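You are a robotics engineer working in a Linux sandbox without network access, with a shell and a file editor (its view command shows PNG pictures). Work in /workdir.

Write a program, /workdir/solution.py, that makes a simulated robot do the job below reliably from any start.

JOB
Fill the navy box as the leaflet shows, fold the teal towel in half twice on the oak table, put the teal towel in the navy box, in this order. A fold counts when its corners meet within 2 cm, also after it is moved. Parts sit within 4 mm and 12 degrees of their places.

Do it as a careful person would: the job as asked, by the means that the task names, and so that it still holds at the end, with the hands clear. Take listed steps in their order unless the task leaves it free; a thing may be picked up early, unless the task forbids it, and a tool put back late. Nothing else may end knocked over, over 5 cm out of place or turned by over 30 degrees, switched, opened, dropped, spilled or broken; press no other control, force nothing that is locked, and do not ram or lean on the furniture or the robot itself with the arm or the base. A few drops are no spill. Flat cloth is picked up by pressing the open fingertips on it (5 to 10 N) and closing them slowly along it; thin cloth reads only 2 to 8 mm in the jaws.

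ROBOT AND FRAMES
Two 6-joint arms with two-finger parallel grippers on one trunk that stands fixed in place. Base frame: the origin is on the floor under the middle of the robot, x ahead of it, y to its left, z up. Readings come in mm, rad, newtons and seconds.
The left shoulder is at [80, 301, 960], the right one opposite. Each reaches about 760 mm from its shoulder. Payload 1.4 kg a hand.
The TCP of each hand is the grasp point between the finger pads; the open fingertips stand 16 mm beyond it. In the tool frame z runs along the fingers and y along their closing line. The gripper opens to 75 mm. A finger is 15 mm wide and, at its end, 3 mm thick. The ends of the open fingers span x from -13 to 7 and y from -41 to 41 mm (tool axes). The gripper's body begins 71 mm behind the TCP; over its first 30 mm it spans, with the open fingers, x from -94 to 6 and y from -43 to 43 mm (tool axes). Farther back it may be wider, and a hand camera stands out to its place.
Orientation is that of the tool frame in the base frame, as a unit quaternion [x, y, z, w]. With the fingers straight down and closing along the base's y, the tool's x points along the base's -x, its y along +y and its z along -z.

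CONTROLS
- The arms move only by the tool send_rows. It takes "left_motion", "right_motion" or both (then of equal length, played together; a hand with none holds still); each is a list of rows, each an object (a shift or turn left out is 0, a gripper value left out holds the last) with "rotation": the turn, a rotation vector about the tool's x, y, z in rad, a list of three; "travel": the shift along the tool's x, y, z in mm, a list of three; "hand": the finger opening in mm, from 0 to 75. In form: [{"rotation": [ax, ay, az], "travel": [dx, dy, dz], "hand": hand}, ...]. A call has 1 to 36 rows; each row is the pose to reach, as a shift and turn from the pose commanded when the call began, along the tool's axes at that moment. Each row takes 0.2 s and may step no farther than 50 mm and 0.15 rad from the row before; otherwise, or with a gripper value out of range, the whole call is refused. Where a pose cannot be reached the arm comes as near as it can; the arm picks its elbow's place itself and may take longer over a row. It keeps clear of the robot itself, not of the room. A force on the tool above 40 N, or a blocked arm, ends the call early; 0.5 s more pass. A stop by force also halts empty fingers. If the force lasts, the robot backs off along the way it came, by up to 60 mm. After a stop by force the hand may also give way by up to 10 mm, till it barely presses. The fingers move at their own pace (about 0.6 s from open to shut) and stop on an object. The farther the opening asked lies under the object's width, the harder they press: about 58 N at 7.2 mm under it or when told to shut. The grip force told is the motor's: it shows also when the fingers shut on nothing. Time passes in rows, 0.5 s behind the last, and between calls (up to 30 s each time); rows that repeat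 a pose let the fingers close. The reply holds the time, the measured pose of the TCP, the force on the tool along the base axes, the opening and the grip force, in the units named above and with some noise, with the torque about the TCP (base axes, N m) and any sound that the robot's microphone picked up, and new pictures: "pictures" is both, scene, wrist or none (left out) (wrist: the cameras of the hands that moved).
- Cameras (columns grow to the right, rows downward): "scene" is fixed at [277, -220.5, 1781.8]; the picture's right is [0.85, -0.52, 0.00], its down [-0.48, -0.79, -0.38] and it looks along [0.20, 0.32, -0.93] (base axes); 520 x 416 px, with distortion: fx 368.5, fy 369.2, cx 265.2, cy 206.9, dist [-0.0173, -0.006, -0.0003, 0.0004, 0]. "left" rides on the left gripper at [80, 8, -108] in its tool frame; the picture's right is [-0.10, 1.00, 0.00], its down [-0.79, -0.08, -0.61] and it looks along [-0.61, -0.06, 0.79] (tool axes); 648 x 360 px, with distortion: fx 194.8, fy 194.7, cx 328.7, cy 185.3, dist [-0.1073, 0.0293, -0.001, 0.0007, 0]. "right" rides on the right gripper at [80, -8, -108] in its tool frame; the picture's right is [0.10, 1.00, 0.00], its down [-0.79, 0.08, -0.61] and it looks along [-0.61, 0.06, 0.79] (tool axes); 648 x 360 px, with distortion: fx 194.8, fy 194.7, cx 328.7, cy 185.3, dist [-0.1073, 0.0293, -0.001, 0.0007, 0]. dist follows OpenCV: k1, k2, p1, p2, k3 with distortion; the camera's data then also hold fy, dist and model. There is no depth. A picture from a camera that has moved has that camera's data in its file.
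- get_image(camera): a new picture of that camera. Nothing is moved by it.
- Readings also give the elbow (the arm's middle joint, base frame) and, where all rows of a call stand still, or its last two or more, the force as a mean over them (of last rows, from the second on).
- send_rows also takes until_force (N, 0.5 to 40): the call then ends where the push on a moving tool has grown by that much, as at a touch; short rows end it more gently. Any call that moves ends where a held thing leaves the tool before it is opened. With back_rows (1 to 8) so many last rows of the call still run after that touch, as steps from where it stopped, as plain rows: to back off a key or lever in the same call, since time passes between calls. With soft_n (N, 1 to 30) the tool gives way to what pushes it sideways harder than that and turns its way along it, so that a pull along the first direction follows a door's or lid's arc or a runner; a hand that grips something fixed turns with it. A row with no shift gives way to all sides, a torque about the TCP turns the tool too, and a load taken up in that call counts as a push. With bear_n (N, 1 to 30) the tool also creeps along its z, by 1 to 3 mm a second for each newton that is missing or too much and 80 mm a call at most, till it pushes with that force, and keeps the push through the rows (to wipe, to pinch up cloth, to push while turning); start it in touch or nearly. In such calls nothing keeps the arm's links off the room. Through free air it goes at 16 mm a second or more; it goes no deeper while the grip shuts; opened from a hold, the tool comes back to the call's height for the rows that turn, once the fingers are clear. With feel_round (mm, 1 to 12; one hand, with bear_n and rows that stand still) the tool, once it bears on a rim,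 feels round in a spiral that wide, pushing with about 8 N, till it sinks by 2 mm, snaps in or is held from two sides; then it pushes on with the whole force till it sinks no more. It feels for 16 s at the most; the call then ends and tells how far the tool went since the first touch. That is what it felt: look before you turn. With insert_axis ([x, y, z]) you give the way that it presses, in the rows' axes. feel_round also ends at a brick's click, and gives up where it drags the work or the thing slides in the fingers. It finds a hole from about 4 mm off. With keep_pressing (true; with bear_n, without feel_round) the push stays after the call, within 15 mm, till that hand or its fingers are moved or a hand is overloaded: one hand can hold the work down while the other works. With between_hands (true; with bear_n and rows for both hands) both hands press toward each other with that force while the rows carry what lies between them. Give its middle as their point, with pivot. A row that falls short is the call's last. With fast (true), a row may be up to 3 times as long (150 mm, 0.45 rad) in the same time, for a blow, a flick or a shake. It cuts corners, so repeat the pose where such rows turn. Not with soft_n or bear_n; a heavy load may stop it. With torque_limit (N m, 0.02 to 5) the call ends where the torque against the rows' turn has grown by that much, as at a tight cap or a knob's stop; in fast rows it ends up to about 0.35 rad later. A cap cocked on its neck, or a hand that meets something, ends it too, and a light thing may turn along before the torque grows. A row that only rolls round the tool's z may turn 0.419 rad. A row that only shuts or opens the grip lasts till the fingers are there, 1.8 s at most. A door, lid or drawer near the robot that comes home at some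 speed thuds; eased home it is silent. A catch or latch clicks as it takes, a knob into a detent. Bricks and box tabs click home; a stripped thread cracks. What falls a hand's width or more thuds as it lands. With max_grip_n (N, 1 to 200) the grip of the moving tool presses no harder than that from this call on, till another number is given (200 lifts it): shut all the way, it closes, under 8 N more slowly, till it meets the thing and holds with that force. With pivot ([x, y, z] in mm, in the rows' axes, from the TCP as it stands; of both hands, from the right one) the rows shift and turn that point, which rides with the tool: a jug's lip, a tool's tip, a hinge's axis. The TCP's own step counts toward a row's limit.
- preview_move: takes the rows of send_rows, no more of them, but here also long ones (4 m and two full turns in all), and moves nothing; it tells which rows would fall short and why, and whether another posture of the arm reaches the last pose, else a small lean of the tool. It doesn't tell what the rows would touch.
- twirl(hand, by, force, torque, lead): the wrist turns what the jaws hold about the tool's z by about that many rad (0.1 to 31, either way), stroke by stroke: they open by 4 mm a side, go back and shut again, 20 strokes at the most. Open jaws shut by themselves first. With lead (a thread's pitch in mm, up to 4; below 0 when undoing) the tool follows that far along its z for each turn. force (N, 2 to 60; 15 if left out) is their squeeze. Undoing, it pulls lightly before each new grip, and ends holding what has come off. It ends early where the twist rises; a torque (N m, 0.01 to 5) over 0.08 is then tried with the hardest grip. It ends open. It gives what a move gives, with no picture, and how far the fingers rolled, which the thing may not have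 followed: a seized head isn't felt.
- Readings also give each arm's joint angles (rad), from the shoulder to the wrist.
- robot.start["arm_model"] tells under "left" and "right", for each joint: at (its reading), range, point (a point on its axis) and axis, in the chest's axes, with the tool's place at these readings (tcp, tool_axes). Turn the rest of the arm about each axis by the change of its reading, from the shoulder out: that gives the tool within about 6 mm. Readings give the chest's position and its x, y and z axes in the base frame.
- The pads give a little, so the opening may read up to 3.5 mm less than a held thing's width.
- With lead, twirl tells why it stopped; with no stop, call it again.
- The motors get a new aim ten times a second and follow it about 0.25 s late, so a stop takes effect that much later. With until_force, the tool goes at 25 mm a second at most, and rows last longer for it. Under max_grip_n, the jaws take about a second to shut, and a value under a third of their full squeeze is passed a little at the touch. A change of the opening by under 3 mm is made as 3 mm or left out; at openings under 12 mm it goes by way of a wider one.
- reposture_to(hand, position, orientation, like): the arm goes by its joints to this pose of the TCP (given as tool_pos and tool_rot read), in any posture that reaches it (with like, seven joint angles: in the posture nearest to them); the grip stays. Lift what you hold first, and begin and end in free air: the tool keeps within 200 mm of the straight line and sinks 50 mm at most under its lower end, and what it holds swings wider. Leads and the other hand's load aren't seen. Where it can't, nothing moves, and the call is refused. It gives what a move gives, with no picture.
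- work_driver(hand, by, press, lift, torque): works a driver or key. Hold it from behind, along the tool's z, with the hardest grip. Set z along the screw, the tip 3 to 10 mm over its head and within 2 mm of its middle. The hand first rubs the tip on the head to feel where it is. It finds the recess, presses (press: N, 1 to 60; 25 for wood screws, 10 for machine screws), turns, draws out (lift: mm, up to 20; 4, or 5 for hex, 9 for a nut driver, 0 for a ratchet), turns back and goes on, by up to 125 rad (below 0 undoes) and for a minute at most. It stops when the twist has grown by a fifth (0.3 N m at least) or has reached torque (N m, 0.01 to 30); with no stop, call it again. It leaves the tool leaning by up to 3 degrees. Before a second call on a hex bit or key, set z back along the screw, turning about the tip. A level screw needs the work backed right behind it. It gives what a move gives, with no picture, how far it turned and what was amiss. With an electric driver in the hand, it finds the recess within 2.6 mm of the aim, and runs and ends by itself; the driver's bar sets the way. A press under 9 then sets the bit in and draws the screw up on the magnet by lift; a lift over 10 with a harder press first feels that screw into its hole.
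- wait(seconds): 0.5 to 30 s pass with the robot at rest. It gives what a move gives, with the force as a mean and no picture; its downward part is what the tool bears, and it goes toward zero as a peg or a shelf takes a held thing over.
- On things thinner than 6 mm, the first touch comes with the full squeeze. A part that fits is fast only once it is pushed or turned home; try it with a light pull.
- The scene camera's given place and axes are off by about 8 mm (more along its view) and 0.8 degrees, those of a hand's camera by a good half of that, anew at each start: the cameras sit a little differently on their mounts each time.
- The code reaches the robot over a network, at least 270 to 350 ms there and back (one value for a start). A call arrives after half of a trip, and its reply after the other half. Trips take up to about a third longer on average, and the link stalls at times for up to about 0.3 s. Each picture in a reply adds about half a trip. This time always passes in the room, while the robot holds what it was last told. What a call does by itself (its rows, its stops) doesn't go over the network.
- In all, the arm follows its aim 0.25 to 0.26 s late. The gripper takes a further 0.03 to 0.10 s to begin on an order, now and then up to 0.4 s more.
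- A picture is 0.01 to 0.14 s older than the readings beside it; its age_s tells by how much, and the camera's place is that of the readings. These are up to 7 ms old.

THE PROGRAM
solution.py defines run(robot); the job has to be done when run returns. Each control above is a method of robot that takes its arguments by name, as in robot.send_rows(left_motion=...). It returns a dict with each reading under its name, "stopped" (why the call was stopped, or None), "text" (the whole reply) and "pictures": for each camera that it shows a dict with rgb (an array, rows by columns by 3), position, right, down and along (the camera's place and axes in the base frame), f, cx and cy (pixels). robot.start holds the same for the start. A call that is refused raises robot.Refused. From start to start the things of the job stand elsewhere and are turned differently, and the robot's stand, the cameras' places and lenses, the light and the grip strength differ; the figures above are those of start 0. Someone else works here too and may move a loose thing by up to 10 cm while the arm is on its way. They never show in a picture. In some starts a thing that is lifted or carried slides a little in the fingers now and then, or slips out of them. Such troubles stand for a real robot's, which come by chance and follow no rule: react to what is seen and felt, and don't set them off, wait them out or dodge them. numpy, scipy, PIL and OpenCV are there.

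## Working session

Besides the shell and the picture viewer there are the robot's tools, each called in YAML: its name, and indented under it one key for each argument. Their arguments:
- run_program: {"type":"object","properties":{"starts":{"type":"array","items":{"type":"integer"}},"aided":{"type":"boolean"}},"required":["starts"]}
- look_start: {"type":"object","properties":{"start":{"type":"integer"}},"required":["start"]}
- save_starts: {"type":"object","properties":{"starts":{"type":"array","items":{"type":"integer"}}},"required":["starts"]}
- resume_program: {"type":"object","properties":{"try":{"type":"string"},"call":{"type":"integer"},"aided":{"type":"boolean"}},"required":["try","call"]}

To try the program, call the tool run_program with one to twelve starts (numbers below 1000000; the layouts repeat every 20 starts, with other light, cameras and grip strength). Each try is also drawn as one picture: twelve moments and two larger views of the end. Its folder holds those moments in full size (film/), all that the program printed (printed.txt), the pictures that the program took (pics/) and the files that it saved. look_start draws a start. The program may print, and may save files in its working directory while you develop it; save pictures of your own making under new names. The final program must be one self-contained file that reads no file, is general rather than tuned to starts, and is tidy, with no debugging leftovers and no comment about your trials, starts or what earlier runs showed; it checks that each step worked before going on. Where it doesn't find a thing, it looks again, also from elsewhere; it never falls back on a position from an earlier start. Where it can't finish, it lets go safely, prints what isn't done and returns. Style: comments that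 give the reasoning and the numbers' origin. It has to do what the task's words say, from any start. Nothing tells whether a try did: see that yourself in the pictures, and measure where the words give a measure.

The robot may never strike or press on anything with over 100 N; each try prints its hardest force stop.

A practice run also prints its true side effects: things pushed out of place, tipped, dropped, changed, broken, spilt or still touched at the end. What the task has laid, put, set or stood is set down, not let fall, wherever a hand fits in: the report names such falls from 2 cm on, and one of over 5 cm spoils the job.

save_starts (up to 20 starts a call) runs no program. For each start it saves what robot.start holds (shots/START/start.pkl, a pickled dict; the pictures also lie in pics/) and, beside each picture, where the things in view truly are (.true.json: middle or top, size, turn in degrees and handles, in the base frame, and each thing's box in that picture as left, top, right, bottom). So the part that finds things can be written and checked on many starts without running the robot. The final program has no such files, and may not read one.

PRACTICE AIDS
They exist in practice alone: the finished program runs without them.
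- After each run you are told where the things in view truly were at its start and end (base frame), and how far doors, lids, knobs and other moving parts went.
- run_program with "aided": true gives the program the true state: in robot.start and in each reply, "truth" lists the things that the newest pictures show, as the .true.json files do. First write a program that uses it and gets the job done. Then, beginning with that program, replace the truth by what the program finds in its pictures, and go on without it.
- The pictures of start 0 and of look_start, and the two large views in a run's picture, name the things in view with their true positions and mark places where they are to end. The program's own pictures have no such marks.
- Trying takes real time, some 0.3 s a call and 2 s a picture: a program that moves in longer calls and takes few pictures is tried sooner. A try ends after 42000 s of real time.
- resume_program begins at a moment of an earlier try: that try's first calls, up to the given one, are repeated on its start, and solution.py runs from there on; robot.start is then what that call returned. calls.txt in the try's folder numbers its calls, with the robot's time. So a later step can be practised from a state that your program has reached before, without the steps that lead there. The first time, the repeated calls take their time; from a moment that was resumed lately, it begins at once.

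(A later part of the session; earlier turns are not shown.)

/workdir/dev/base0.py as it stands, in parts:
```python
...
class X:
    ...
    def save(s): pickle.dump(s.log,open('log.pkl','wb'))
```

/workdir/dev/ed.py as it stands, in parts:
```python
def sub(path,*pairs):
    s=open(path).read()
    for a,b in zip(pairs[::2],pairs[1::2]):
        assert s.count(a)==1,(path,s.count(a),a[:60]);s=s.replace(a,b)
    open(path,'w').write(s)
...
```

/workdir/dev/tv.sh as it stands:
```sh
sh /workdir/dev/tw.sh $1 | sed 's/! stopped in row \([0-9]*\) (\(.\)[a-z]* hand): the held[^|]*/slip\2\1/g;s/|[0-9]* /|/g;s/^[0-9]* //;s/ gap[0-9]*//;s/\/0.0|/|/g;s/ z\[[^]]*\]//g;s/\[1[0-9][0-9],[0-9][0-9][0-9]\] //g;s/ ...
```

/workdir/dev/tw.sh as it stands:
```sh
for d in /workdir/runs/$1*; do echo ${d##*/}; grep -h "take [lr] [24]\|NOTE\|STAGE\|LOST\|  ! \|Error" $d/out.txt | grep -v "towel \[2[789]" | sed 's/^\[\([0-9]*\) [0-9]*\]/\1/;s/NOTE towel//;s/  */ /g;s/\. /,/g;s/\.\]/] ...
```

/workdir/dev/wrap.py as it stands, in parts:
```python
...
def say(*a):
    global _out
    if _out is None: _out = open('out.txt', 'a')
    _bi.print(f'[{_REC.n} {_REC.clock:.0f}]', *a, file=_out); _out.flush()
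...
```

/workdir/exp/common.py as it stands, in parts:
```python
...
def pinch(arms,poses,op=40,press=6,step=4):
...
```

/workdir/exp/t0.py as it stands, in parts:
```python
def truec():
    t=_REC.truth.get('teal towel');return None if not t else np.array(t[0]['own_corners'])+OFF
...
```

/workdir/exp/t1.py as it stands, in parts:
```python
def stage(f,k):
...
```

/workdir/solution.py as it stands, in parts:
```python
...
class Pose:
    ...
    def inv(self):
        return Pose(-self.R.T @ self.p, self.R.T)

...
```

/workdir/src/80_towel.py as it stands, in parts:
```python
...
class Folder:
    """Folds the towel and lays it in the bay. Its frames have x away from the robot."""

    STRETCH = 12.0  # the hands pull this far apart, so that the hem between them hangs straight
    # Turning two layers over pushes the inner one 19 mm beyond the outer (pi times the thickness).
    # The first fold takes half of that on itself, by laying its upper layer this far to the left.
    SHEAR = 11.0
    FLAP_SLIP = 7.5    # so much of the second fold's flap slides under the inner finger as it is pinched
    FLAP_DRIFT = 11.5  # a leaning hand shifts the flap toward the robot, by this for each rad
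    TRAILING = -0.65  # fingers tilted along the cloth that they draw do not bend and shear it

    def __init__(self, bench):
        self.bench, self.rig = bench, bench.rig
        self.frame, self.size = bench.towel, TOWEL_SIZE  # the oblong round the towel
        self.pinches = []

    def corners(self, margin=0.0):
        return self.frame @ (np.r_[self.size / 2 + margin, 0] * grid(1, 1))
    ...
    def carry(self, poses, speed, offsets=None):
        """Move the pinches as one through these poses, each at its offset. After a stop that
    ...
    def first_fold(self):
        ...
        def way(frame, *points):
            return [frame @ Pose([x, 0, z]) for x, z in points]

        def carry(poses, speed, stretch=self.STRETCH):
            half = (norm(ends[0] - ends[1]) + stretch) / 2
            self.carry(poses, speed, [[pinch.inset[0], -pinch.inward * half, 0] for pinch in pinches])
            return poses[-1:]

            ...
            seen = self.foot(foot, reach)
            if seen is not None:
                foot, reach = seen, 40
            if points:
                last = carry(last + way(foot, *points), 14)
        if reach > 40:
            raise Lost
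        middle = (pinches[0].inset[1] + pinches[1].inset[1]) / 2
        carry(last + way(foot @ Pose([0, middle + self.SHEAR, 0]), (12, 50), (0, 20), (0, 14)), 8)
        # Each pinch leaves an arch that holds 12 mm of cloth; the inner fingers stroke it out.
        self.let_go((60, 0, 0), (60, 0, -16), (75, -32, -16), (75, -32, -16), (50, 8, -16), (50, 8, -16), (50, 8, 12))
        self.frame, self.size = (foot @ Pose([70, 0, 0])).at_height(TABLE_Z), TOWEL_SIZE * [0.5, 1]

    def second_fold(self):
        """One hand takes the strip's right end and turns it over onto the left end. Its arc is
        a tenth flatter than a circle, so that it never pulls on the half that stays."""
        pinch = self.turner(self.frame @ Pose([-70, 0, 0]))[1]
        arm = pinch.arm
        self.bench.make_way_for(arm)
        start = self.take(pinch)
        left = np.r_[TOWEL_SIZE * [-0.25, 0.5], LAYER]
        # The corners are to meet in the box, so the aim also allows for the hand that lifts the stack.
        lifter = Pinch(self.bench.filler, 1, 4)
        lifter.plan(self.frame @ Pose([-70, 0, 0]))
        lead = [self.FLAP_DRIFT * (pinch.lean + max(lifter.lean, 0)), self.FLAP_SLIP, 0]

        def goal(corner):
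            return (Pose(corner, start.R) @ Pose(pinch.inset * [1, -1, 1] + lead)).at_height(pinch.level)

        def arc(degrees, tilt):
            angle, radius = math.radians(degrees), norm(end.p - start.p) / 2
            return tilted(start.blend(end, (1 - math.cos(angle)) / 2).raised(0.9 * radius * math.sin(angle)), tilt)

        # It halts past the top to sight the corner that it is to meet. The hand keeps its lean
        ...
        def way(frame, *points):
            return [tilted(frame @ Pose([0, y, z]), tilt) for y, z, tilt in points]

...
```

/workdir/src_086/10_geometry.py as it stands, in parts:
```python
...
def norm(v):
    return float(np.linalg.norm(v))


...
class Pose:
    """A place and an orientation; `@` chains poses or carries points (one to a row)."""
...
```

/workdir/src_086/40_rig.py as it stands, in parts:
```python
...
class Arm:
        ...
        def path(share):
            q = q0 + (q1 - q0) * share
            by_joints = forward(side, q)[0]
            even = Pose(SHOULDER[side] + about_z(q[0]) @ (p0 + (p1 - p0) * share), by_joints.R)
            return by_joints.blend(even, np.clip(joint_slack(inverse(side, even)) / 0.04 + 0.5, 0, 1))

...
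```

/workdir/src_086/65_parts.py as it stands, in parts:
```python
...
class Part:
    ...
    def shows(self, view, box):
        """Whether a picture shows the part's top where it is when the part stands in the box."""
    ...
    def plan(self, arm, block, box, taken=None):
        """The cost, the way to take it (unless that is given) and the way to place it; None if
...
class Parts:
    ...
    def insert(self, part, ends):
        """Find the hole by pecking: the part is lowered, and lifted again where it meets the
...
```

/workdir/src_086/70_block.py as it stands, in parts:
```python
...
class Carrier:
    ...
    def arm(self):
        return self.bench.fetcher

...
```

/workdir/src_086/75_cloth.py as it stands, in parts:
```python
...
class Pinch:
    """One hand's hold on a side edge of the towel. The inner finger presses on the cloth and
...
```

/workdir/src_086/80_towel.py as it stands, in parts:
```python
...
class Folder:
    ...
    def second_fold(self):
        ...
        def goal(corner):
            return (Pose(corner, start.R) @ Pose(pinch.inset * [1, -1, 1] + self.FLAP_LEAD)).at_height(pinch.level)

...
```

View /workdir/runs/089_start211/film.png

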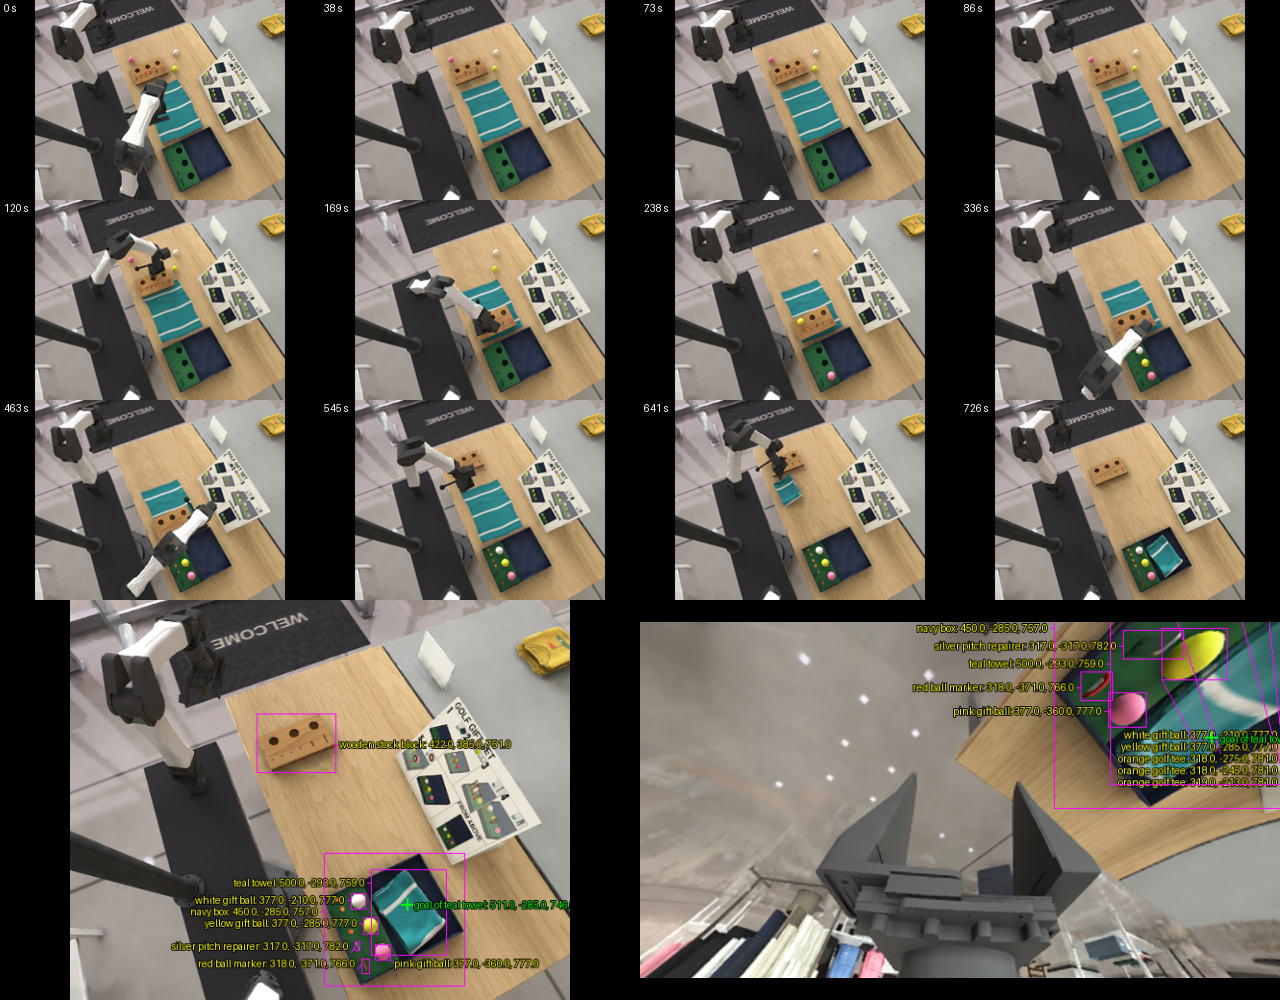

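```bash
cd /workdir && python3 - <<'E'
import sys;sys.path.insert(0,'dev')
from ed import *
sub('src/80_towel.py',"FLAP_DRIFT = 11.5  #","FLAP_DRIFT = 9.5   #",
"""        carry(last + way(foot @ Pose([0, middle + self.SHEAR, 0]), (12, 50), (0, 20), (0, 14)), 8)
        # Each pinch leaves an arch that holds 12 mm of cloth; the inner fingers stroke it out.
""","""        carry(last + way(foot @ Pose([3, middle + self.SHEAR, 0]), (12, 50), (0, 20), (0, 14)), 8)
        # Each pinch leaves an arch that holds 12 mm of cloth. The inner fingers stroke it out,
        # and the flattened corners come the last 3 mm toward the robot.
""")
E
sh dev/b.sh
```

```text
2580 lines
```

run_program:
  starts: [212,213,214,215,216,217,218,219,220,221,234,237]
  aided: true

```text
start 212: the program ran to its end; ended at 752 s after 389 calls; force stops 0; side effects: none; picture: runs/090_start212/film.png
truly, at the start (base frame, mm): white gift ball middle [381.0, 582.0, 761.0], turned -11.0 degrees; yellow gift ball middle [665.0, 368.0, 761.0], turned -10.0 degrees; pink gift ball middle [597.0, 580.0, 761.0], turned -14.0 degrees; orange golf tee middle [309.0, 384.0, 781.0], turned -95.0 degrees; orange golf tee middle [345.0, 382.0, 781.0], turned -95.0 degrees; orange golf tee middle [381.0, 379.0, 781.0], turned -95.0 degrees; orange golf tee middle [416.0, 376.0, 781.0], turned -95.0 degrees; silver pitch repairer middle [464.0, 371.0, 782.0], turned -95.0 degrees; red ball marker middle [514.0, 367.0, 766.0], turned -95.0 degrees; teal towel middle [470.0, 98.0, 743.0], its own corners [[326.0, 296.0, 743.0], [327.0, -85.0, 743.0], [605.0, -95.0, 743.0], [604.0, 286.0, 745.0]], 100% lying open; oak table top [590.0, 100.0, 740.0], turned -90.0 degrees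; navy box top [511.0, -235.0, 746.0], turned -90.0 degrees; wooden stock block middle [418.0, 413.0, 751.0], turned -95.0 degrees; navy box middle [450.0, -235.0, 757.0], turned -90.0 degrees
truly, at the end (base frame, mm): white gift ball middle [377.0, -160.0, 777.0], turned 145.0 degrees; yellow gift ball middle [377.0, -235.0, 777.0], turned -161.0 degrees; pink gift ball middle [377.0, -310.0, 777.0], turned 159.0 degrees; orange golf tee middle [317.0, -225.0, 781.0], turned -125.0 degrees; orange golf tee middle [318.0, -195.0, 781.0], turned -114.0 degrees; orange golf tee middle [319.0, -162.0, 781.0], turned -105.0 degrees; orange golf tee middle [318.0, -132.0, 781.0], turned -97.0 degrees; silver pitch repairer middle [318.0, -267.0, 782.0], turned -90.0 degrees; red ball marker middle [318.0, -322.0, 766.0], turned -90.0 degrees; teal towel middle [516.0, -244.0, 758.0], its own corners [[453.0, -152.0, 754.0], [441.0, -156.0, 763.0], [440.0, -162.0, 770.0], [453.0, -164.0, 749.0]], 28% lying open; oak table top [590.0, 100.0, 740.0], turned -90.0 degrees; navy box top [511.0, -235.0, 746.0], turned -90.0 degrees; wooden stock block middle [421.0, 420.0, 751.0], turned -95.0 degrees; navy box middle [450.0, -235.0, 757.0], turned -90.0 degrees
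Done.

start 213: the program ran to its end; ended at 685 s after 380 calls; force stops 0; side effects: none; picture: runs/090_start213/film.png
truly, at the start (base frame, mm): white gift ball middle [630.0, 428.0, 761.0], turned -135.0 degrees; yellow gift ball middle [341.0, 489.0, 761.0], turned 105.0 degrees; pink gift ball middle [379.0, 405.0, 773.0], turned -93.0 degrees; orange golf tee middle [344.0, 337.0, 781.0], turned -93.0 degrees; orange golf tee middle [379.0, 336.0, 781.0], turned -93.0 degrees; orange golf tee middle [415.0, 334.0, 781.0], turned -93.0 degrees; orange golf tee middle [451.0, 332.0, 781.0], turned -93.0 degrees; silver pitch repairer middle [499.0, 329.0, 782.0], turned -93.0 degrees; red ball marker middle [549.0, 326.0, 766.0], turned -93.0 degrees; teal towel middle [563.0, 71.0, 743.0], its own corners [[404.0, 256.0, 743.0], [435.0, -123.0, 743.0], [713.0, -110.0, 743.0], [682.0, 269.0, 745.0]], 100% lying open; oak table top [640.0, 50.0, 740.0], turned -90.0 degrees; navy box top [561.0, -285.0, 746.0], turned -90.0 degrees; wooden stock block middle [452.0, 369.0, 751.0], turned -93.0 degrees; navy box middle [500.0, -285.0, 757.0], turned -90.0 degrees
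truly, at the end (base frame, mm): white gift ball middle [427.0, -210.0, 777.0], turned -137.0 degrees; yellow gift ball middle [427.0, -285.0, 777.0], turned 62.0 degrees; pink gift ball middle [427.0, -360.0, 777.0], turned -164.0 degrees; orange golf tee middle [369.0, -274.0, 781.0], turned -146.0 degrees; orange golf tee middle [368.0, -245.0, 781.0], turned -142.0 degrees; orange golf tee middle [369.0, -212.0, 781.0], turned -133.0 degrees; orange golf tee middle [369.0, -181.0, 781.0], turned -124.0 degrees; silver pitch repairer middle [368.0, -317.0, 782.0], turned -90.0 degrees; red ball marker middle [368.0, -372.0, 766.0], turned -88.0 degrees; teal towel middle [564.0, -295.0, 759.0], its own corners [[497.0, -203.0, 753.0], [494.0, -207.0, 765.0], [492.0, -212.0, 770.0], [495.0, -217.0, 749.0]], 27% lying open; oak table top [640.0, 50.0, 740.0], turned -90.0 degrees; navy box top [561.0, -285.0, 746.0], turned -90.0 degrees; wooden stock block middle [453.0, 370.0, 751.0], turned -93.0 degrees; navy box middle [500.0, -285.0, 757.0], turned -90.0 degrees
Done.

start 214: the program ran to its end; ended at 701 s after 368 calls; force stops 0; side effects: none; picture: runs/090_start214/film.png
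truly, at the start (base frame, mm): white gift ball middle [672.0, 378.0, 761.0], turned -27.0 degrees; yellow gift ball middle [424.0, 549.0, 761.0], turned -74.0 degrees; pink gift ball middle [599.0, 331.0, 761.0], turned 121.0 degrees; orange golf tee middle [319.0, 345.0, 781.0], turned -90.0 degrees; orange golf tee middle [354.0, 346.0, 781.0], turned -90.0 degrees; orange golf tee middle [390.0, 346.0, 781.0], turned -90.0 degrees; orange golf tee middle [426.0, 346.0, 781.0], turned -90.0 degrees; silver pitch repairer middle [474.0, 345.0, 782.0], turned -90.0 degrees; red ball marker middle [524.0, 345.0, 766.0], turned -90.0 degrees; teal towel middle [508.0, 72.0, 743.0], its own corners [[360.0, 267.0, 743.0], [368.0, -114.0, 743.0], [647.0, -118.0, 743.0], [638.0, 263.0, 745.0]], 100% lying open; oak table top [590.0, 50.0, 740.0], turned -90.0 degrees; navy box top [511.0, -285.0, 746.0], turned -90.0 degrees; navy box middle [450.0, -285.0, 757.0], turned -90.0 degrees; wooden stock block middle [425.0, 382.0, 751.0], turned -90.0 degrees
truly, at the end (base frame, mm): white gift ball middle [377.0, -210.0, 777.0], turned -168.0 degrees; yellow gift ball middle [377.0, -285.0, 777.0], turned 115.0 degrees; pink gift ball middle [377.0, -360.0, 777.0], turned -35.0 degrees; orange golf tee middle [319.0, -274.0, 781.0], turned -127.0 degrees; orange golf tee middle [317.0, -244.0, 781.0], turned -118.0 degrees; orange golf tee middle [319.0, -212.0, 781.0], turned -108.0 degrees; orange golf tee middle [319.0, -183.0, 781.0], turned -100.0 degrees; silver pitch repairer middle [318.0, -317.0, 782.0], turned -90.0 degrees; red ball marker middle [317.0, -371.0, 766.0], turned -90.0 degrees; teal towel middle [516.0, -291.0, 759.0], its own corners [[455.0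, -197.0, 755.0], [445.0, -202.0, 763.0], [445.0, -209.0, 771.0], [455.0, -204.0, 749.0]], 27% lying open; oak table top [590.0, 50.0, 740.0], turned -90.0 degrees; navy box top [511.0, -285.0, 746.0], turned -90.0 degrees; wooden stock block middle [424.0, 382.0, 751.0], turned -90.0 degrees; navy box middle [450.0, -285.0, 757.0], turned -90.0 degrees
Done.

start 215: the program ran to its end; ended at 709 s after 380 calls; force stops 0; side effects: none; picture: runs/090_start215/film.png
truly, at the start (base frame, mm): white gift ball middle [537.0, 347.0, 761.0], turned 102.0 degrees; yellow gift ball middle [559.0, 453.0, 761.0], turned 8.0 degrees; pink gift ball middle [316.0, 575.0, 761.0], turned -87.0 degrees; orange golf tee middle [269.0, 395.0, 781.0], turned -90.0 degrees; orange golf tee middle [304.0, 396.0, 781.0], turned -90.0 degrees; orange golf tee middle [340.0, 396.0, 781.0], turned -90.0 degrees; orange golf tee middle [376.0, 396.0, 781.0], turned -90.0 degrees; silver pitch repairer middle [424.0, 395.0, 782.0], turned -90.0 degrees; red ball marker middle [474.0, 395.0, 766.0], turned -90.0 degrees; teal towel middle [432.0, 142.0, 743.0], its own corners [[287.0, 339.0, 743.0], [290.0, -42.0, 743.0], [568.0, -50.0, 743.0], [565.0, 331.0, 745.0]], 100% lying open; oak table top [540.0, 100.0, 740.0], turned -90.0 degrees; navy box top [461.0, -235.0, 746.0], turned -90.0 degrees; wooden stock block middle [375.0, 432.0, 751.0], turned -90.0 degrees; navy box middle [400.0, -235.0, 757.0], turned -90.0 degrees; leaflet middle [690.0, 87.0, 873.0], turned -89.0 degrees
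truly, at the end (base frame, mm): white gift ball middle [327.0, -160.0, 777.0], turned -14.0 degrees; yellow gift ball middle [327.0, -235.0, 777.0], turned -135.0 degrees; pink gift ball middle [327.0, -310.0, 777.0], turned 85.0 degrees; orange golf tee middle [268.0, -225.0, 781.0], turned -77.0 degrees; orange golf tee middle [269.0, -195.0, 781.0], turned -96.0 degrees; orange golf tee middle [269.0, -163.0, 781.0], turned -119.0 degrees; orange golf tee middle [269.0, -131.0, 781.0], turned -108.0 degrees; silver pitch repairer middle [268.0, -268.0, 782.0], turned -90.0 degrees; red ball marker middle [268.0, -321.0, 766.0], turned -90.0 degrees; teal towel middle [459.0, -241.0, 759.0], its own corners [[387.0, -156.0, 754.0], [379.0, -160.0, 764.0], [376.0, -167.0, 769.0], [389.0, -165.0, 749.0]], 28% lying open; oak table top [540.0, 100.0, 740.0], turned -90.0 degrees; navy box top [461.0, -235.0, 746.0], turned -90.0 degrees; wooden stock block middle [372.0, 433.0, 751.0], turned -90.0 degrees; navy box middle [400.0, -235.0, 757.0], turned -90.0 degrees
Done.

start 216: the program ran to its end; ended at 700 s after 366 calls; force stops 0; side effects: none; picture: runs/090_start216/film.png
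truly, at the start (base frame, mm): white gift ball middle [693.0, 350.0, 761.0], turned -152.0 degrees; yellow gift ball middle [616.0, 491.0, 761.0], turned 177.0 degrees; pink gift ball middle [372.0, 510.0, 761.0], turned -47.0 degrees; orange golf tee middle [319.0, 345.0, 781.0], turned -90.0 degrees; orange golf tee middle [354.0, 346.0, 781.0], turned -90.0 degrees; orange golf tee middle [390.0, 346.0, 781.0], turned -90.0 degrees; orange golf tee middle [426.0, 346.0, 781.0], turned -90.0 degrees; silver pitch repairer middle [474.0, 345.0, 782.0], turned -90.0 degrees; red ball marker middle [524.0, 345.0, 766.0], turned -90.0 degrees; teal towel middle [473.0, 55.0, 743.0], its own corners [[328.0, 252.0, 743.0], [331.0, -129.0, 743.0], [609.0, -137.0, 743.0], [606.0, 244.0, 745.0]], 100% lying open; oak table top [590.0, 50.0, 740.0], turned -90.0 degrees; navy box top [511.0, -285.0, 746.0], turned -90.0 degrees; navy box middle [450.0, -285.0, 757.0], turned -90.0 degrees; wooden stock block middle [425.0, 382.0, 751.0], turned -90.0 degrees
truly, at the end (base frame, mm): white gift ball middle [377.0, -210.0, 777.0], turned 86.0 degrees; yellow gift ball middle [377.0, -285.0, 777.0], turned 13.0 degrees; pink gift ball middle [377.0, -360.0, 777.0], turned 123.0 degrees; orange golf tee middle [317.0, -275.0, 781.0], turned -131.0 degrees; orange golf tee middle [318.0, -244.0, 781.0], turned -122.0 degrees; orange golf tee middle [319.0, -212.0, 781.0], turned -112.0 degrees; orange golf tee middle [318.0, -182.0, 781.0], turned -101.0 degrees; silver pitch repairer middle [318.0, -318.0, 782.0], turned -90.0 degrees; red ball marker middle [317.0, -372.0, 766.0], turned -90.0 degrees; teal towel middle [515.0, -291.0, 759.0], its own corners [[458.0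, -195.0, 754.0], [447.0, -199.0, 765.0], [445.0, -204.0, 770.0], [457.0, -206.0, 749.0]], 27% lying open; oak table top [590.0, 50.0, 740.0], turned -90.0 degrees; navy box top [511.0, -285.0, 746.0], turned -90.0 degrees; wooden stock block middle [426.0, 385.0, 751.0], turned -90.0 degrees; navy box middle [450.0, -285.0, 757.0], turned -90.0 degrees
Done.

start 217: the program ran to its end; ended at 725 s after 373 calls; force stops 0; side effects: none; picture: runs/090_start217/film.png
truly, at the start (base frame, mm): white gift ball middle [366.0, 292.0, 761.0], turned -100.0 degrees; yellow gift ball middle [589.0, 487.0, 761.0], turned 61.0 degrees; pink gift ball middle [456.0, 527.0, 761.0], turned -142.0 degrees; orange golf tee middle [443.0, 314.0, 781.0], turned -85.0 degrees; orange golf tee middle [478.0, 318.0, 781.0], turned -85.0 degrees; orange golf tee middle [514.0, 321.0, 781.0], turned -85.0 degrees; orange golf tee middle [550.0, 324.0, 781.0], turned -85.0 degrees; silver pitch repairer middle [597.0, 327.0, 782.0], turned -85.0 degrees; red ball marker middle [647.0, 331.0, 766.0], turned -85.0 degrees; teal towel middle [576.0, 66.0, 743.0], its own corners [[437.0, 267.0, 743.0], [428.0, -114.0, 743.0], [706.0, -130.0, 743.0], [715.0, 251.0, 745.0]], 100% lying open; oak table top [690.0, 50.0, 740.0], turned -90.0 degrees; navy box top [611.0, -285.0, 746.0], turned -90.0 degrees; navy box middle [550.0, -285.0, 757.0], turned -90.0 degrees; wooden stock block middle [545.0, 360.0, 751.0], turned -85.0 degrees
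truly, at the end (base frame, mm): white gift ball middle [477.0, -210.0, 777.0], turned -104.0 degrees; yellow gift ball middle [477.0, -285.0, 777.0], turned 44.0 degrees; pink gift ball middle [477.0, -360.0, 777.0], turned 173.0 degrees; orange golf tee middle [417.0, -275.0, 781.0], turned -152.0 degrees; orange golf tee middle [419.0, -245.0, 781.0], turned -140.0 degrees; orange golf tee middle [419.0, -212.0, 781.0], turned -135.0 degrees; orange golf tee middle [419.0, -182.0, 781.0], turned -120.0 degrees; silver pitch repairer middle [418.0, -317.0, 782.0], turned -90.0 degrees; red ball marker middle [418.0, -373.0, 766.0], turned -90.0 degrees; teal towel middle [605.0, -292.0, 759.0], its own corners [[524.0, -212.0, 755.0], [525.0, -213.0, 767.0], [525.0, -222.0, 770.0], [527.0, -218.0, 749.0]], 27% lying open; oak table top [690.0, 50.0, 740.0], turned -90.0 degrees; navy box top [611.0, -285.0, 746.0], turned -90.0 degrees; wooden stock block middle [539.0, 362.0, 751.0], turned -85.0 degrees; navy box middle [550.0, -285.0, 757.0], turned -90.0 degrees
Done.

start 218: the program ran to its end; ended at 730 s after 377 calls; force stops 0; side effects: none; picture: runs/090_start218/film.png
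truly, at the start (base frame, mm): white gift ball middle [493.0, 465.0, 761.0], turned 170.0 degrees; yellow gift ball middle [663.0, 346.0, 761.0], turned 80.0 degrees; pink gift ball middle [360.0, 454.0, 761.0], turned -113.0 degrees; orange golf tee middle [369.0, 295.0, 781.0], turned -90.0 degrees; orange golf tee middle [404.0, 296.0, 781.0], turned -90.0 degrees; orange golf tee middle [440.0, 296.0, 781.0], turned -90.0 degrees; orange golf tee middle [476.0, 296.0, 781.0], turned -90.0 degrees; silver pitch repairer middle [524.0, 295.0, 782.0], turned -90.0 degrees; red ball marker middle [574.0, 295.0, 766.0], turned -90.0 degrees; teal towel middle [468.0, 21.0, 743.0], its own corners [[301.0, 199.0, 743.0], [348.0, -178.0, 743.0], [626.0, -154.0, 743.0], [578.0, 224.0, 745.0]], 100% lying open; oak table top [640.0, 0.0, 740.0], turned -90.0 degrees; navy box top [561.0, -335.0, 746.0], turned -90.0 degrees; wooden stock block middle [475.0, 332.0, 751.0], turned -90.0 degrees; navy box middle [500.0, -335.0, 757.0], turned -90.0 degrees
truly, at the end (base frame, mm): white gift ball middle [427.0, -260.0, 777.0], turned 7.0 degrees; yellow gift ball middle [427.0, -335.0, 777.0], turned -57.0 degrees; pink gift ball middle [427.0, -410.0, 777.0], turned 61.0 degrees; orange golf tee middle [367.0, -325.0, 781.0], turned -138.0 degrees; orange golf tee middle [369.0, -295.0, 781.0], turned -133.0 degrees; orange golf tee middle [367.0, -263.0, 781.0], turned -118.0 degrees; orange golf tee middle [367.0, -232.0, 781.0], turned -109.0 degrees; silver pitch repairer middle [368.0, -367.0, 782.0], turned -90.0 degrees; red ball marker middle [367.0, -421.0, 766.0], turned -89.0 degrees; teal towel middle [565.0, -348.0, 759.0], its own corners [[501.0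, -254.0, 754.0], [494.0, -258.0, 764.0], [493.0, -264.0, 768.0], [501.0, -266.0, 749.0]], 27% lying open; oak table top [640.0, 0.0, 740.0], turned -90.0 degrees; navy box top [561.0, -335.0, 746.0], turned -90.0 degrees; navy box middle [500.0, -335.0, 757.0], turned -90.0 degrees; wooden stock block middle [474.0, 335.0, 751.0], turned -90.0 degrees
Done.

start 219: the program ran to its end; ended at 809 s after 419 calls; force stops 0; side effects: none; picture: runs/090_start219/film.png
truly, at the start (base frame, mm): white gift ball middle [636.0, 490.0, 761.0], turned 135.0 degrees; yellow gift ball middle [419.0, 573.0, 761.0], turned -119.0 degrees; pink gift ball middle [538.0, 363.0, 761.0], turned -115.0 degrees; orange golf tee middle [230.0, 382.0, 781.0], turned -87.0 degrees; orange golf tee middle [265.0, 385.0, 781.0], turned -87.0 degrees; orange golf tee middle [301.0, 387.0, 781.0], turned -87.0 degrees; orange golf tee middle [337.0, 388.0, 781.0], turned -87.0 degrees; silver pitch repairer middle [385.0, 390.0, 782.0], turned -87.0 degrees; red ball marker middle [435.0, 392.0, 766.0], turned -87.0 degrees; teal towel middle [389.0, 139.0, 743.0], its own corners [[238.0, 331.0, 743.0], [253.0, -49.0, 743.0], [531.0, -48.0, 743.0], [516.0, 332.0, 745.0]], 100% lying open; oak table top [540.0, 100.0, 740.0], turned -90.0 degrees; navy box top [461.0, -235.0, 746.0], turned -90.0 degrees; wooden stock block middle [334.0, 425.0, 751.0], turned -87.0 degrees; navy box middle [400.0, -235.0, 757.0], turned -90.0 degrees
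truly, at the end (base frame, mm): white gift ball middle [327.0, -160.0, 777.0], turned -2.0 degrees; yellow gift ball middle [327.0, -235.0, 777.0], turned 76.0 degrees; pink gift ball middle [327.0, -310.0, 777.0], turned 95.0 degrees; orange golf tee middle [268.0, -225.0, 781.0], turned -78.0 degrees; orange golf tee middle [268.0, -194.0, 781.0], turned -90.0 degrees; orange golf tee middle [268.0, -163.0, 781.0], turned -138.0 degrees; orange golf tee middle [269.0, -131.0, 781.0], turned -131.0 degrees; silver pitch repairer middle [268.0, -267.0, 782.0], turned -90.0 degrees; red ball marker middle [268.0, -321.0, 766.0], turned -90.0 degrees; teal towel middle [460.0, -247.0, 759.0], its own corners [[383.0, -170.0, 754.0], [378.0, -169.0, 767.0], [372.0, -175.0, 769.0], [386.0, -172.0, 749.0]], 28% lying open; oak table top [540.0, 100.0, 740.0], turned -90.0 degrees; navy box top [461.0, -235.0, 746.0], turned -90.0 degrees; wooden stock block middle [334.0, 425.0, 751.0], turned -88.0 degrees; navy box middle [400.0, -235.0, 757.0], turned -90.0 degrees
Done.

start 220: the program ran to its end; ended at 681 s after 361 calls; force stops 0; side effects: none; picture: runs/090_start220/film.png
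truly, at the start (base frame, mm): white gift ball middle [735.0, 385.0, 761.0], turned 12.0 degrees; yellow gift ball middle [394.0, 487.0, 761.0], turned -163.0 degrees; pink gift ball middle [489.0, 522.0, 761.0], turned -95.0 degrees; orange golf tee middle [384.0, 335.0, 781.0], turned -91.0 degrees; orange golf tee middle [419.0, 336.0, 781.0], turned -91.0 degrees; orange golf tee middle [455.0, 335.0, 781.0], turned -91.0 degrees; orange golf tee middle [491.0, 335.0, 781.0], turned -91.0 degrees; silver pitch repairer middle [539.0, 333.0, 782.0], turned -91.0 degrees; red ball marker middle [589.0, 333.0, 766.0], turned -91.0 degrees; teal towel middle [502.0, 53.0, 743.0], its own corners [[360.0, 252.0, 743.0], [357.0, -129.0, 743.0], [635.0, -141.0, 743.0], [638.0, 240.0, 745.0]], 100% lying open; oak table top [690.0, 50.0, 740.0], turned -90.0 degrees; navy box top [611.0, -285.0, 746.0], turned -90.0 degrees; wooden stock block middle [491.0, 372.0, 751.0], turned -91.0 degrees; navy box middle [550.0, -285.0, 757.0], turned -90.0 degrees
truly, at the end (base frame, mm): white gift ball middle [477.0, -210.0, 777.0], turned -124.0 degrees; yellow gift ball middle [477.0, -285.0, 777.0], turned 44.0 degrees; pink gift ball middle [477.0, -360.0, 777.0], turned 86.0 degrees; orange golf tee middle [419.0, -276.0, 781.0], turned -119.0 degrees; orange golf tee middle [419.0, -244.0, 781.0], turned -115.0 degrees; orange golf tee middle [419.0, -214.0, 781.0], turned -108.0 degrees; orange golf tee middle [417.0, -182.0, 781.0], turned -102.0 degrees; silver pitch repairer middle [418.0, -317.0, 782.0], turned -90.0 degrees; red ball marker middle [417.0, -373.0, 766.0], turned -90.0 degrees; teal towel middle [614.0, -298.0, 759.0], its own corners [[530.0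, -220.0, 755.0], [541.0, -217.0, 766.0], [543.0, -217.0, 772.0], [534.0, -225.0, 749.0]], 27% lying open; oak table top [690.0, 50.0, 740.0], turned -90.0 degrees; navy box top [611.0, -285.0, 746.0], turned -90.0 degrees; wooden stock block middle [491.0, 372.0, 751.0], turned -91.0 degrees; navy box middle [550.0, -285.0, 757.0], turned -90.0 degrees
Done.

start 221: the program ran to its end; ended at 734 s after 377 calls; force stops 0; side effects: none; picture: runs/090_start221/film.png
truly, at the start (base frame, mm): white gift ball middle [305.0, 432.0, 761.0], turned 110.0 degrees; yellow gift ball middle [629.0, 479.0, 761.0], turned 8.0 degrees; pink gift ball middle [480.0, 465.0, 773.0], turned -180.0 degrees; orange golf tee middle [369.0, 395.0, 781.0], turned -90.0 degrees; orange golf tee middle [404.0, 396.0, 781.0], turned -90.0 degrees; orange golf tee middle [440.0, 396.0, 781.0], turned -90.0 degrees; orange golf tee middle [476.0, 396.0, 781.0], turned -90.0 degrees; silver pitch repairer middle [524.0, 395.0, 782.0], turned -90.0 degrees; red ball marker middle [574.0, 395.0, 766.0], turned -90.0 degrees; teal towel middle [525.0, 139.0, 743.0], its own corners [[379.0, 336.0, 743.0], [383.0, -45.0, 743.0], [662.0, -52.0, 743.0], [658.0, 328.0, 745.0]], 100% lying open; oak table top [640.0, 100.0, 740.0], turned -90.0 degrees; navy box top [561.0, -235.0, 746.0], turned -90.0 degrees; wooden stock block middle [475.0, 432.0, 751.0], turned -90.0 degrees; navy box middle [500.0, -235.0, 757.0], turned -90.0 degrees
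truly, at the end (base frame, mm): white gift ball middle [427.0, -160.0, 777.0], turned -39.0 degrees; yellow gift ball middle [427.0, -235.0, 777.0], turned -141.0 degrees; pink gift ball middle [427.0, -310.0, 777.0], turned 50.0 degrees; orange golf tee middle [368.0, -225.0, 781.0], turned -129.0 degrees; orange golf tee middle [368.0, -194.0, 781.0], turned -118.0 degrees; orange golf tee middle [368.0, -163.0, 781.0], turned -111.0 degrees; orange golf tee middle [368.0, -132.0, 781.0], turned -105.0 degrees; silver pitch repairer middle [367.0, -267.0, 782.0], turned -90.0 degrees; red ball marker middle [367.0, -323.0, 766.0], turned -90.0 degrees; teal towel middle [564.0, -242.0, 759.0], its own corners [[491.0, -152.0, 754.0], [494.0, -155.0, 766.0], [493.0, -160.0, 771.0], [489.0, -166.0, 749.0]], 28% lying open; oak table top [640.0, 100.0, 740.0], turned -90.0 degrees; navy box top [561.0, -235.0, 746.0], turned -90.0 degrees; wooden stock block middle [470.0, 437.0, 751.0], turned -90.0 degrees; navy box middle [500.0, -235.0, 757.0], turned -90.0 degrees
Done.

start 234: the program ran to its end; ended at 770 s after 385 calls; force stops 0; side effects: none; picture: runs/090_start234/film.png
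truly, at the start (base frame, mm): white gift ball middle [672.0, 378.0, 761.0], turned -27.0 degrees; yellow gift ball middle [424.0, 549.0, 761.0], turned -74.0 degrees; pink gift ball middle [599.0, 331.0, 761.0], turned 121.0 degrees; orange golf tee middle [319.0, 345.0, 781.0], turned -90.0 degrees; orange golf tee middle [354.0, 346.0, 781.0], turned -90.0 degrees; orange golf tee middle [390.0, 346.0, 781.0], turned -90.0 degrees; orange golf tee middle [426.0, 346.0, 781.0], turned -90.0 degrees; silver pitch repairer middle [474.0, 345.0, 782.0], turned -90.0 degrees; red ball marker middle [524.0, 345.0, 766.0], turned -90.0 degrees; teal towel middle [508.0, 72.0, 743.0], its own corners [[360.0, 267.0, 743.0], [368.0, -114.0, 743.0], [647.0, -118.0, 743.0], [638.0, 263.0, 745.0]], 100% lying open; oak table top [590.0, 50.0, 740.0], turned -90.0 degrees; navy box top [511.0, -285.0, 746.0], turned -90.0 degrees; wooden stock block middle [425.0, 382.0, 751.0], turned -90.0 degrees; navy box middle [450.0, -285.0, 757.0], turned -90.0 degrees
truly, at the end (base frame, mm): white gift ball middle [377.0, -210.0, 777.0], turned -170.0 degrees; yellow gift ball middle [377.0, -285.0, 777.0], turned 112.0 degrees; pink gift ball middle [377.0, -360.0, 777.0], turned -36.0 degrees; orange golf tee middle [318.0, -275.0, 781.0], turned -126.0 degrees; orange golf tee middle [318.0, -244.0, 781.0], turned -117.0 degrees; orange golf tee middle [317.0, -213.0, 781.0], turned -106.0 degrees; orange golf tee middle [319.0, -181.0, 781.0], turned -98.0 degrees; silver pitch repairer middle [318.0, -317.0, 782.0], turned -90.0 degrees; red ball marker middle [317.0, -373.0, 766.0], turned -90.0 degrees; teal towel middle [519.0, -293.0, 759.0], its own corners [[459.0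, -196.0, 754.0], [455.0, -200.0, 765.0], [459.0, -204.0, 772.0], [459.0, -203.0, 749.0]], 26% lying open; oak table top [590.0, 50.0, 740.0], turned -90.0 degrees; navy box top [511.0, -285.0, 746.0], turned -90.0 degrees; wooden stock block middle [427.0, 383.0, 751.0], turned -90.0 degrees; navy box middle [450.0, -285.0, 757.0], turned -90.0 degrees
Done.

start 237: the program ran to its end; ended at 706 s after 371 calls; force stops 0; side effects: none; picture: runs/090_start237/film.png
truly, at the start (base frame, mm): white gift ball middle [366.0, 292.0, 761.0], turned -100.0 degrees; yellow gift ball middle [589.0, 487.0, 761.0], turned 61.0 degrees; pink gift ball middle [456.0, 527.0, 761.0], turned -142.0 degrees; orange golf tee middle [443.0, 314.0, 781.0], turned -85.0 degrees; orange golf tee middle [478.0, 318.0, 781.0], turned -85.0 degrees; orange golf tee middle [514.0, 321.0, 781.0], turned -85.0 degrees; orange golf tee middle [550.0, 324.0, 781.0], turned -85.0 degrees; silver pitch repairer middle [597.0, 327.0, 782.0], turned -85.0 degrees; red ball marker middle [647.0, 331.0, 766.0], turned -85.0 degrees; teal towel middle [576.0, 66.0, 743.0], its own corners [[437.0, 267.0, 743.0], [428.0, -114.0, 743.0], [706.0, -130.0, 743.0], [715.0, 251.0, 745.0]], 100% lying open; oak table top [690.0, 50.0, 740.0], turned -90.0 degrees; navy box top [611.0, -285.0, 746.0], turned -90.0 degrees; navy box middle [550.0, -285.0, 757.0], turned -90.0 degrees; wooden stock block middle [545.0, 360.0, 751.0], turned -85.0 degrees
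truly, at the end (base frame, mm): white gift ball middle [477.0, -210.0, 777.0], turned -101.0 degrees; yellow gift ball middle [477.0, -285.0, 777.0], turned 54.0 degrees; pink gift ball middle [477.0, -360.0, 777.0], turned 169.0 degrees; orange golf tee middle [418.0, -274.0, 781.0], turned -150.0 degrees; orange golf tee middle [419.0, -244.0, 781.0], turned -145.0 degrees; orange golf tee middle [418.0, -213.0, 781.0], turned -137.0 degrees; orange golf tee middle [419.0, -181.0, 781.0], turned -127.0 degrees; silver pitch repairer middle [417.0, -318.0, 782.0], turned -90.0 degrees; red ball marker middle [418.0, -373.0, 766.0], turned -89.0 degrees; teal towel middle [611.0, -286.0, 759.0], its own corners [[535.0, -210.0, 754.0], [539.0, -193.0, 768.0], [533.0, -206.0, 770.0], [539.0, -214.0, 749.0]], 28% lying open; oak table top [690.0, 50.0, 740.0], turned -90.0 degrees; navy box top [611.0, -285.0, 746.0], turned -90.0 degrees; wooden stock block middle [541.0, 365.0, 751.0], turned -85.0 degrees; navy box middle [550.0, -285.0, 757.0], turned -90.0 degrees
Done.
```

```bash
cd /workdir && sh dev/tv.sh 090
```

```text
090_212	L[ 3,11] R[-5,14]|l 2 [42,49] [45,40] op 7.3 0.20|[2,11][-5,8][0,5] ** 11|r 4 [68,43] [73,54] op 8.1 0.20|[0,12][-12,8][-13,2] ** 16|
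090_213	L[ 6,12] R[-4,14]|l 2 [44,48] [45,34] op 6.6 0.25|[6,13][5,8][9,6] ** 14|r 4 [68,42] [74,49] op 8.4 0.45|[2,14][-1,10][-3,5] ** 14|slipl3|
090_214	L[ 1,10] R[-5,13]|l 2 [44,49] [47,39] op 6.9 0.20|[1,11][-5,6][-1,2] ** 11|r 4 [69,41] [69,42] op 8.7 0.20|[0,7][-10,2][-10,-5] ** 16|
090_215	L[ 2,11] R[-5,14]|l 2 [42,49] [47,41] op 6.0 0.20|[1,11][-2,9][2,6] ** 11|r 4 [67,42] [71,39] op 8.5 0.20|[-2,9][-10,5][-13,-2] ** 16|
090_216	L[ 2,10] R[-6,13]|l 2 [43,48] [46,36] op 7.4 0.20|[1,10][-4,4][-1,2] ** 10|r 4 [67,42] [73,47] op 8.6 0.20|[1,11][-10,7][-12,2] ** 16|
090_217	L[0,8] R[-4,12]|l 2 [45,48] [49,36] op 7.4 0.55|[0,7][4,5][7,-1] ** 11|r 4 [68,42] [80,49] op 8.6 0.40|[-3,6][-2,5][-2,-4] ** 10|
090_218	L[ 3,12] R[-3,16]|slipl12|l 2 [46,47] [49,39] op 7.4 0.30|[3,12][0,8][4,6] ** 12|r 4 [69,42] [70,45] op 8.9 0.30|[0,12][-7,8][-8,2] ** 13|
090_219	L[3,9] R[ 0,12]|l 2 [42,47] [47,35] op 7.3 0.20|[2,8][3,8][-1,0] ** 9|r 4 [69,41] [71,40] op 8.8 0.20|[-3,2][-8,3][-14,-3] ** 14|
090_220	L[3,9] R[-2,12]|l 2 [44,46] [47,38] op 7.0 0.40|[3,10][17,10][19,7] ** 20|r 4 [68,42] [75,50] op 8.7 0.60|[-4,5][7,8][9,8] ** 13|
090_221	L[ 6,12] R[-3,14]|l 2 [44,49] [46,39] op 6.9 0.25|[6,12][11,8][14,5] ** 15|r 4 [71,43] [79,55] op 8.6 0.35|[2,14][5,11][4,6] ** 14|
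090_234	L[ 2,10] R[-5,14]|l 2 [46,48] [48,40] op 7.0 0.25|[1,10][-2,6][4,2] ** 10|r 4 [68,44] [69,41] op 9.2 0.20|[0,7][-4,3][0,-1] ** 8|
090_237	L[-5,6] R[ 1,11]|l 2 [44,46] [50,36] op 6.1 0.60|[-5,4][4,23][-1,7] ** 23|r 4 [68,42] [76,51] op 8.8 0.40|[-4,4][0,21][-6,8] ** 21|
```

```bash
cd /workdir && cat > dev/pool.py <<'E'
import glob,re,numpy as np
np.set_printoptions(precision=1,suppress=True,linewidth=170)
R=[]
for r in ('085','087','088','089','090'):
  for d in sorted(glob.glob(f'/workdir/runs/{r}_*')):
    T=open(d+'/out.txt').read();N=int(d.split('start')[-1])
    l2=re.findall(r'take . 2 .*op (\S+) F \S+ (\S+)/',T)[-1];l4=re.findall(r'take . 4 inset \[(\d+).* (\S+)/',T)[-1]
    op,a,b=float(l2[0]),float(l2[1]),float(l4[1])
    if r in('085','087') and a>.36 or r=='088' and (N//20)%3==2 or abs(int(l4[0])-69)>6: continue
    f1=[float(x) for x in re.findall(r'L\[ *(\S+)\. +(\S+)\.\] R\[ *(\S+)\. +(\S+)\.\]',T)[-1]]
    S=[[int(x) for x in m] for m in re.findall(r'2nd\[(\S+),(\S+)\] 3rd\[(\S+),(\S+)\] top\[(\S+?),(\S+?)\]',T)]
    lead={'089':11.5*(a+b),'090':9.5*(a+b)}.get(r,8.5)
    R.append([a,b,op,lead,*f1,*S[0],*S[-1]])
R=np.array(R);print(len(R))
def reg(name,y,cols):
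    A=np.c_[np.ones(len(R)),R[:,cols]];c=np.linalg.lstsq(A,y,rcond=None)[0];s=(y-A@c).std()
    print(name,'mean %.1f sd %.1f'%(y.mean(),y.std()),'coef',c,'+-',s*np.sqrt(np.diag(np.linalg.inv(A.T@A))),'res %.1f'%s)
for n,k in(('table 3rd x',10),('table top x',12),('box 3rd x',16),('box top x',18)): reg(n,R[:,k]-R[:,3],[0,1,6])
for n,k in(('table 2nd y',9),('table 3rd y',11),('table top y',13),('box 2nd y',15),('box 3rd y',17),('box top y',19)): reg(n,R[:,k],[0,1,2,5])
np.save('/tmp/P.npy',R)
E
python3 dev/pool.py; grep "take . 2\|NOTE towel" runs/090_start237/out.txt | cut -c1-100
```

```text
40
table 3rd x mean -3.9 sd 5.0 coef [ -3.1 -16.4  19.    0.4] +- [2.4 6.9 8.7 0.2] res 4.6
table top x mean -0.3 sd 4.9 coef [ -3.4 -18.4  20.7  -0.5] +- [2.3 6.4 8.  0.2] res 4.2
box 3rd x mean -10.5 sd 5.1 coef [ -8.2 -15.7  14.1   0.4] +- [2.5 7.  8.8 0.2] res 4.7
box top x mean -10.3 sd 5.3 coef [-12.6 -19.7  22.2  -0.3] +- [2.5 7.2 9.  0.2] res 4.7
table 2nd y mean 10.0 sd 1.8 coef [ 2.9 -3.1  2.2 -0.2  0.9] +- [2.2 1.4 1.8 0.3 0.1] res 0.9
table 3rd y mean 7.2 sd 4.0 coef [40.8  5.7 -6.  -3.9 -0.7] +- [7.3 4.8 6.  0.9 0.3] res 3.2
table top y mean 3.0 sd 3.6 coef [ 6.7  2.6 -2.4 -0.9  0.3] +- [8.2 5.4 6.7 1.  0.4] res 3.5
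box 2nd y mean 8.6 sd 3.0 coef [ 1.4 -9.8  5.3  0.2  0.7] +- [5.7 3.8 4.7 0.7 0.3] res 2.5
box 3rd y mean 6.2 sd 4.6 coef [40.1 -4.2  2.1 -3.5 -0.9] +- [9.1 6.  7.5 1.1 0.4] res 3.9
box top y mean 0.9 sd 4.8 coef [11.9 -4.3 11.2 -1.9 -0.1] +- [10.5  6.9  8.7  1.3  0.5] res 4.5
[285 525] NOTE towel [286. 386.] 
[318 593] NOTE towel [149. 381.] L[-5.  6.] R[ 1. 11.] gap96
[324 606]  take l 2 inset [44. 46.] tip [50. 36.] op 6.1 F 5.0 0.60/0.0
[331 623] NOTE towel [137. 192.] 2nd[-5,4] 3rd[4,23] top[-1,7] z[5,17,23] ** 23
[346 667] NOTE towel [167. 200.] 2nd[-4,4] 3rd[0,21] top[-6,8] z[5,19,21] ** 21 bay[-2. 16.]
```

```bash
cd /workdir && python3 - <<'E'
import sys;sys.path.insert(0,'dev')
from ed import *
sub('src/80_towel.py',"""    FLAP_SLIP = 7.5    # so much of the second fold's flap slides under the inner finger as it is pinched
    FLAP_DRIFT = 9.5   # a leaning hand shifts the flap toward the robot, by this for each rad
""","""    # Where the second fold aims, from the corner that shows. Lifting the stack into the box will
    # shift the flap 10 mm toward the robot; a good half of that is allowed for, so that the corners
    # meet both before and after. And the pinch has used up 7 mm of the flap's length.
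    FLAP_LEAD = np.array([6.5, 7.0, 0.0])
""","""        # The corners are to meet in the box, so the aim also allows for the hand that lifts the stack.
        lifter = Pinch(self.bench.filler, 1, 4)
        lifter.plan(self.frame @ Pose([-70, 0, 0]))
        lead = [self.FLAP_DRIFT * (pinch.lean + max(lifter.lean, 0)), self.FLAP_SLIP, 0]
""","","[1, -1, 1] + lead))","[1, -1, 1] + self.FLAP_LEAD))")
E
cat > exp/p.py <<'E'
_tk=Pinch.take
TRIES=[]
def tk(self,corner):
    _tk(self,corner)
    if self.layers==2:
        TRIES.append(self.arm.opening)
        if len(TRIES)<3 or len(TRIES)<6 and self.arm.opening<6.4: raise Lost
Pinch.take=tk
def body(f):
    stage(f,0)
    for _ in range(7):
        try: stage(f,1);break
        except Lost:
            C=truec();say('NOTE',str(np.round(C[1]-C[2]).astype(int).tolist()).replace(' ',''),f'{norm(C[2]-C[3]):.0f}')
    stage(f,2)
E
sh dev/t.sh
```

```text
2545 lines
```

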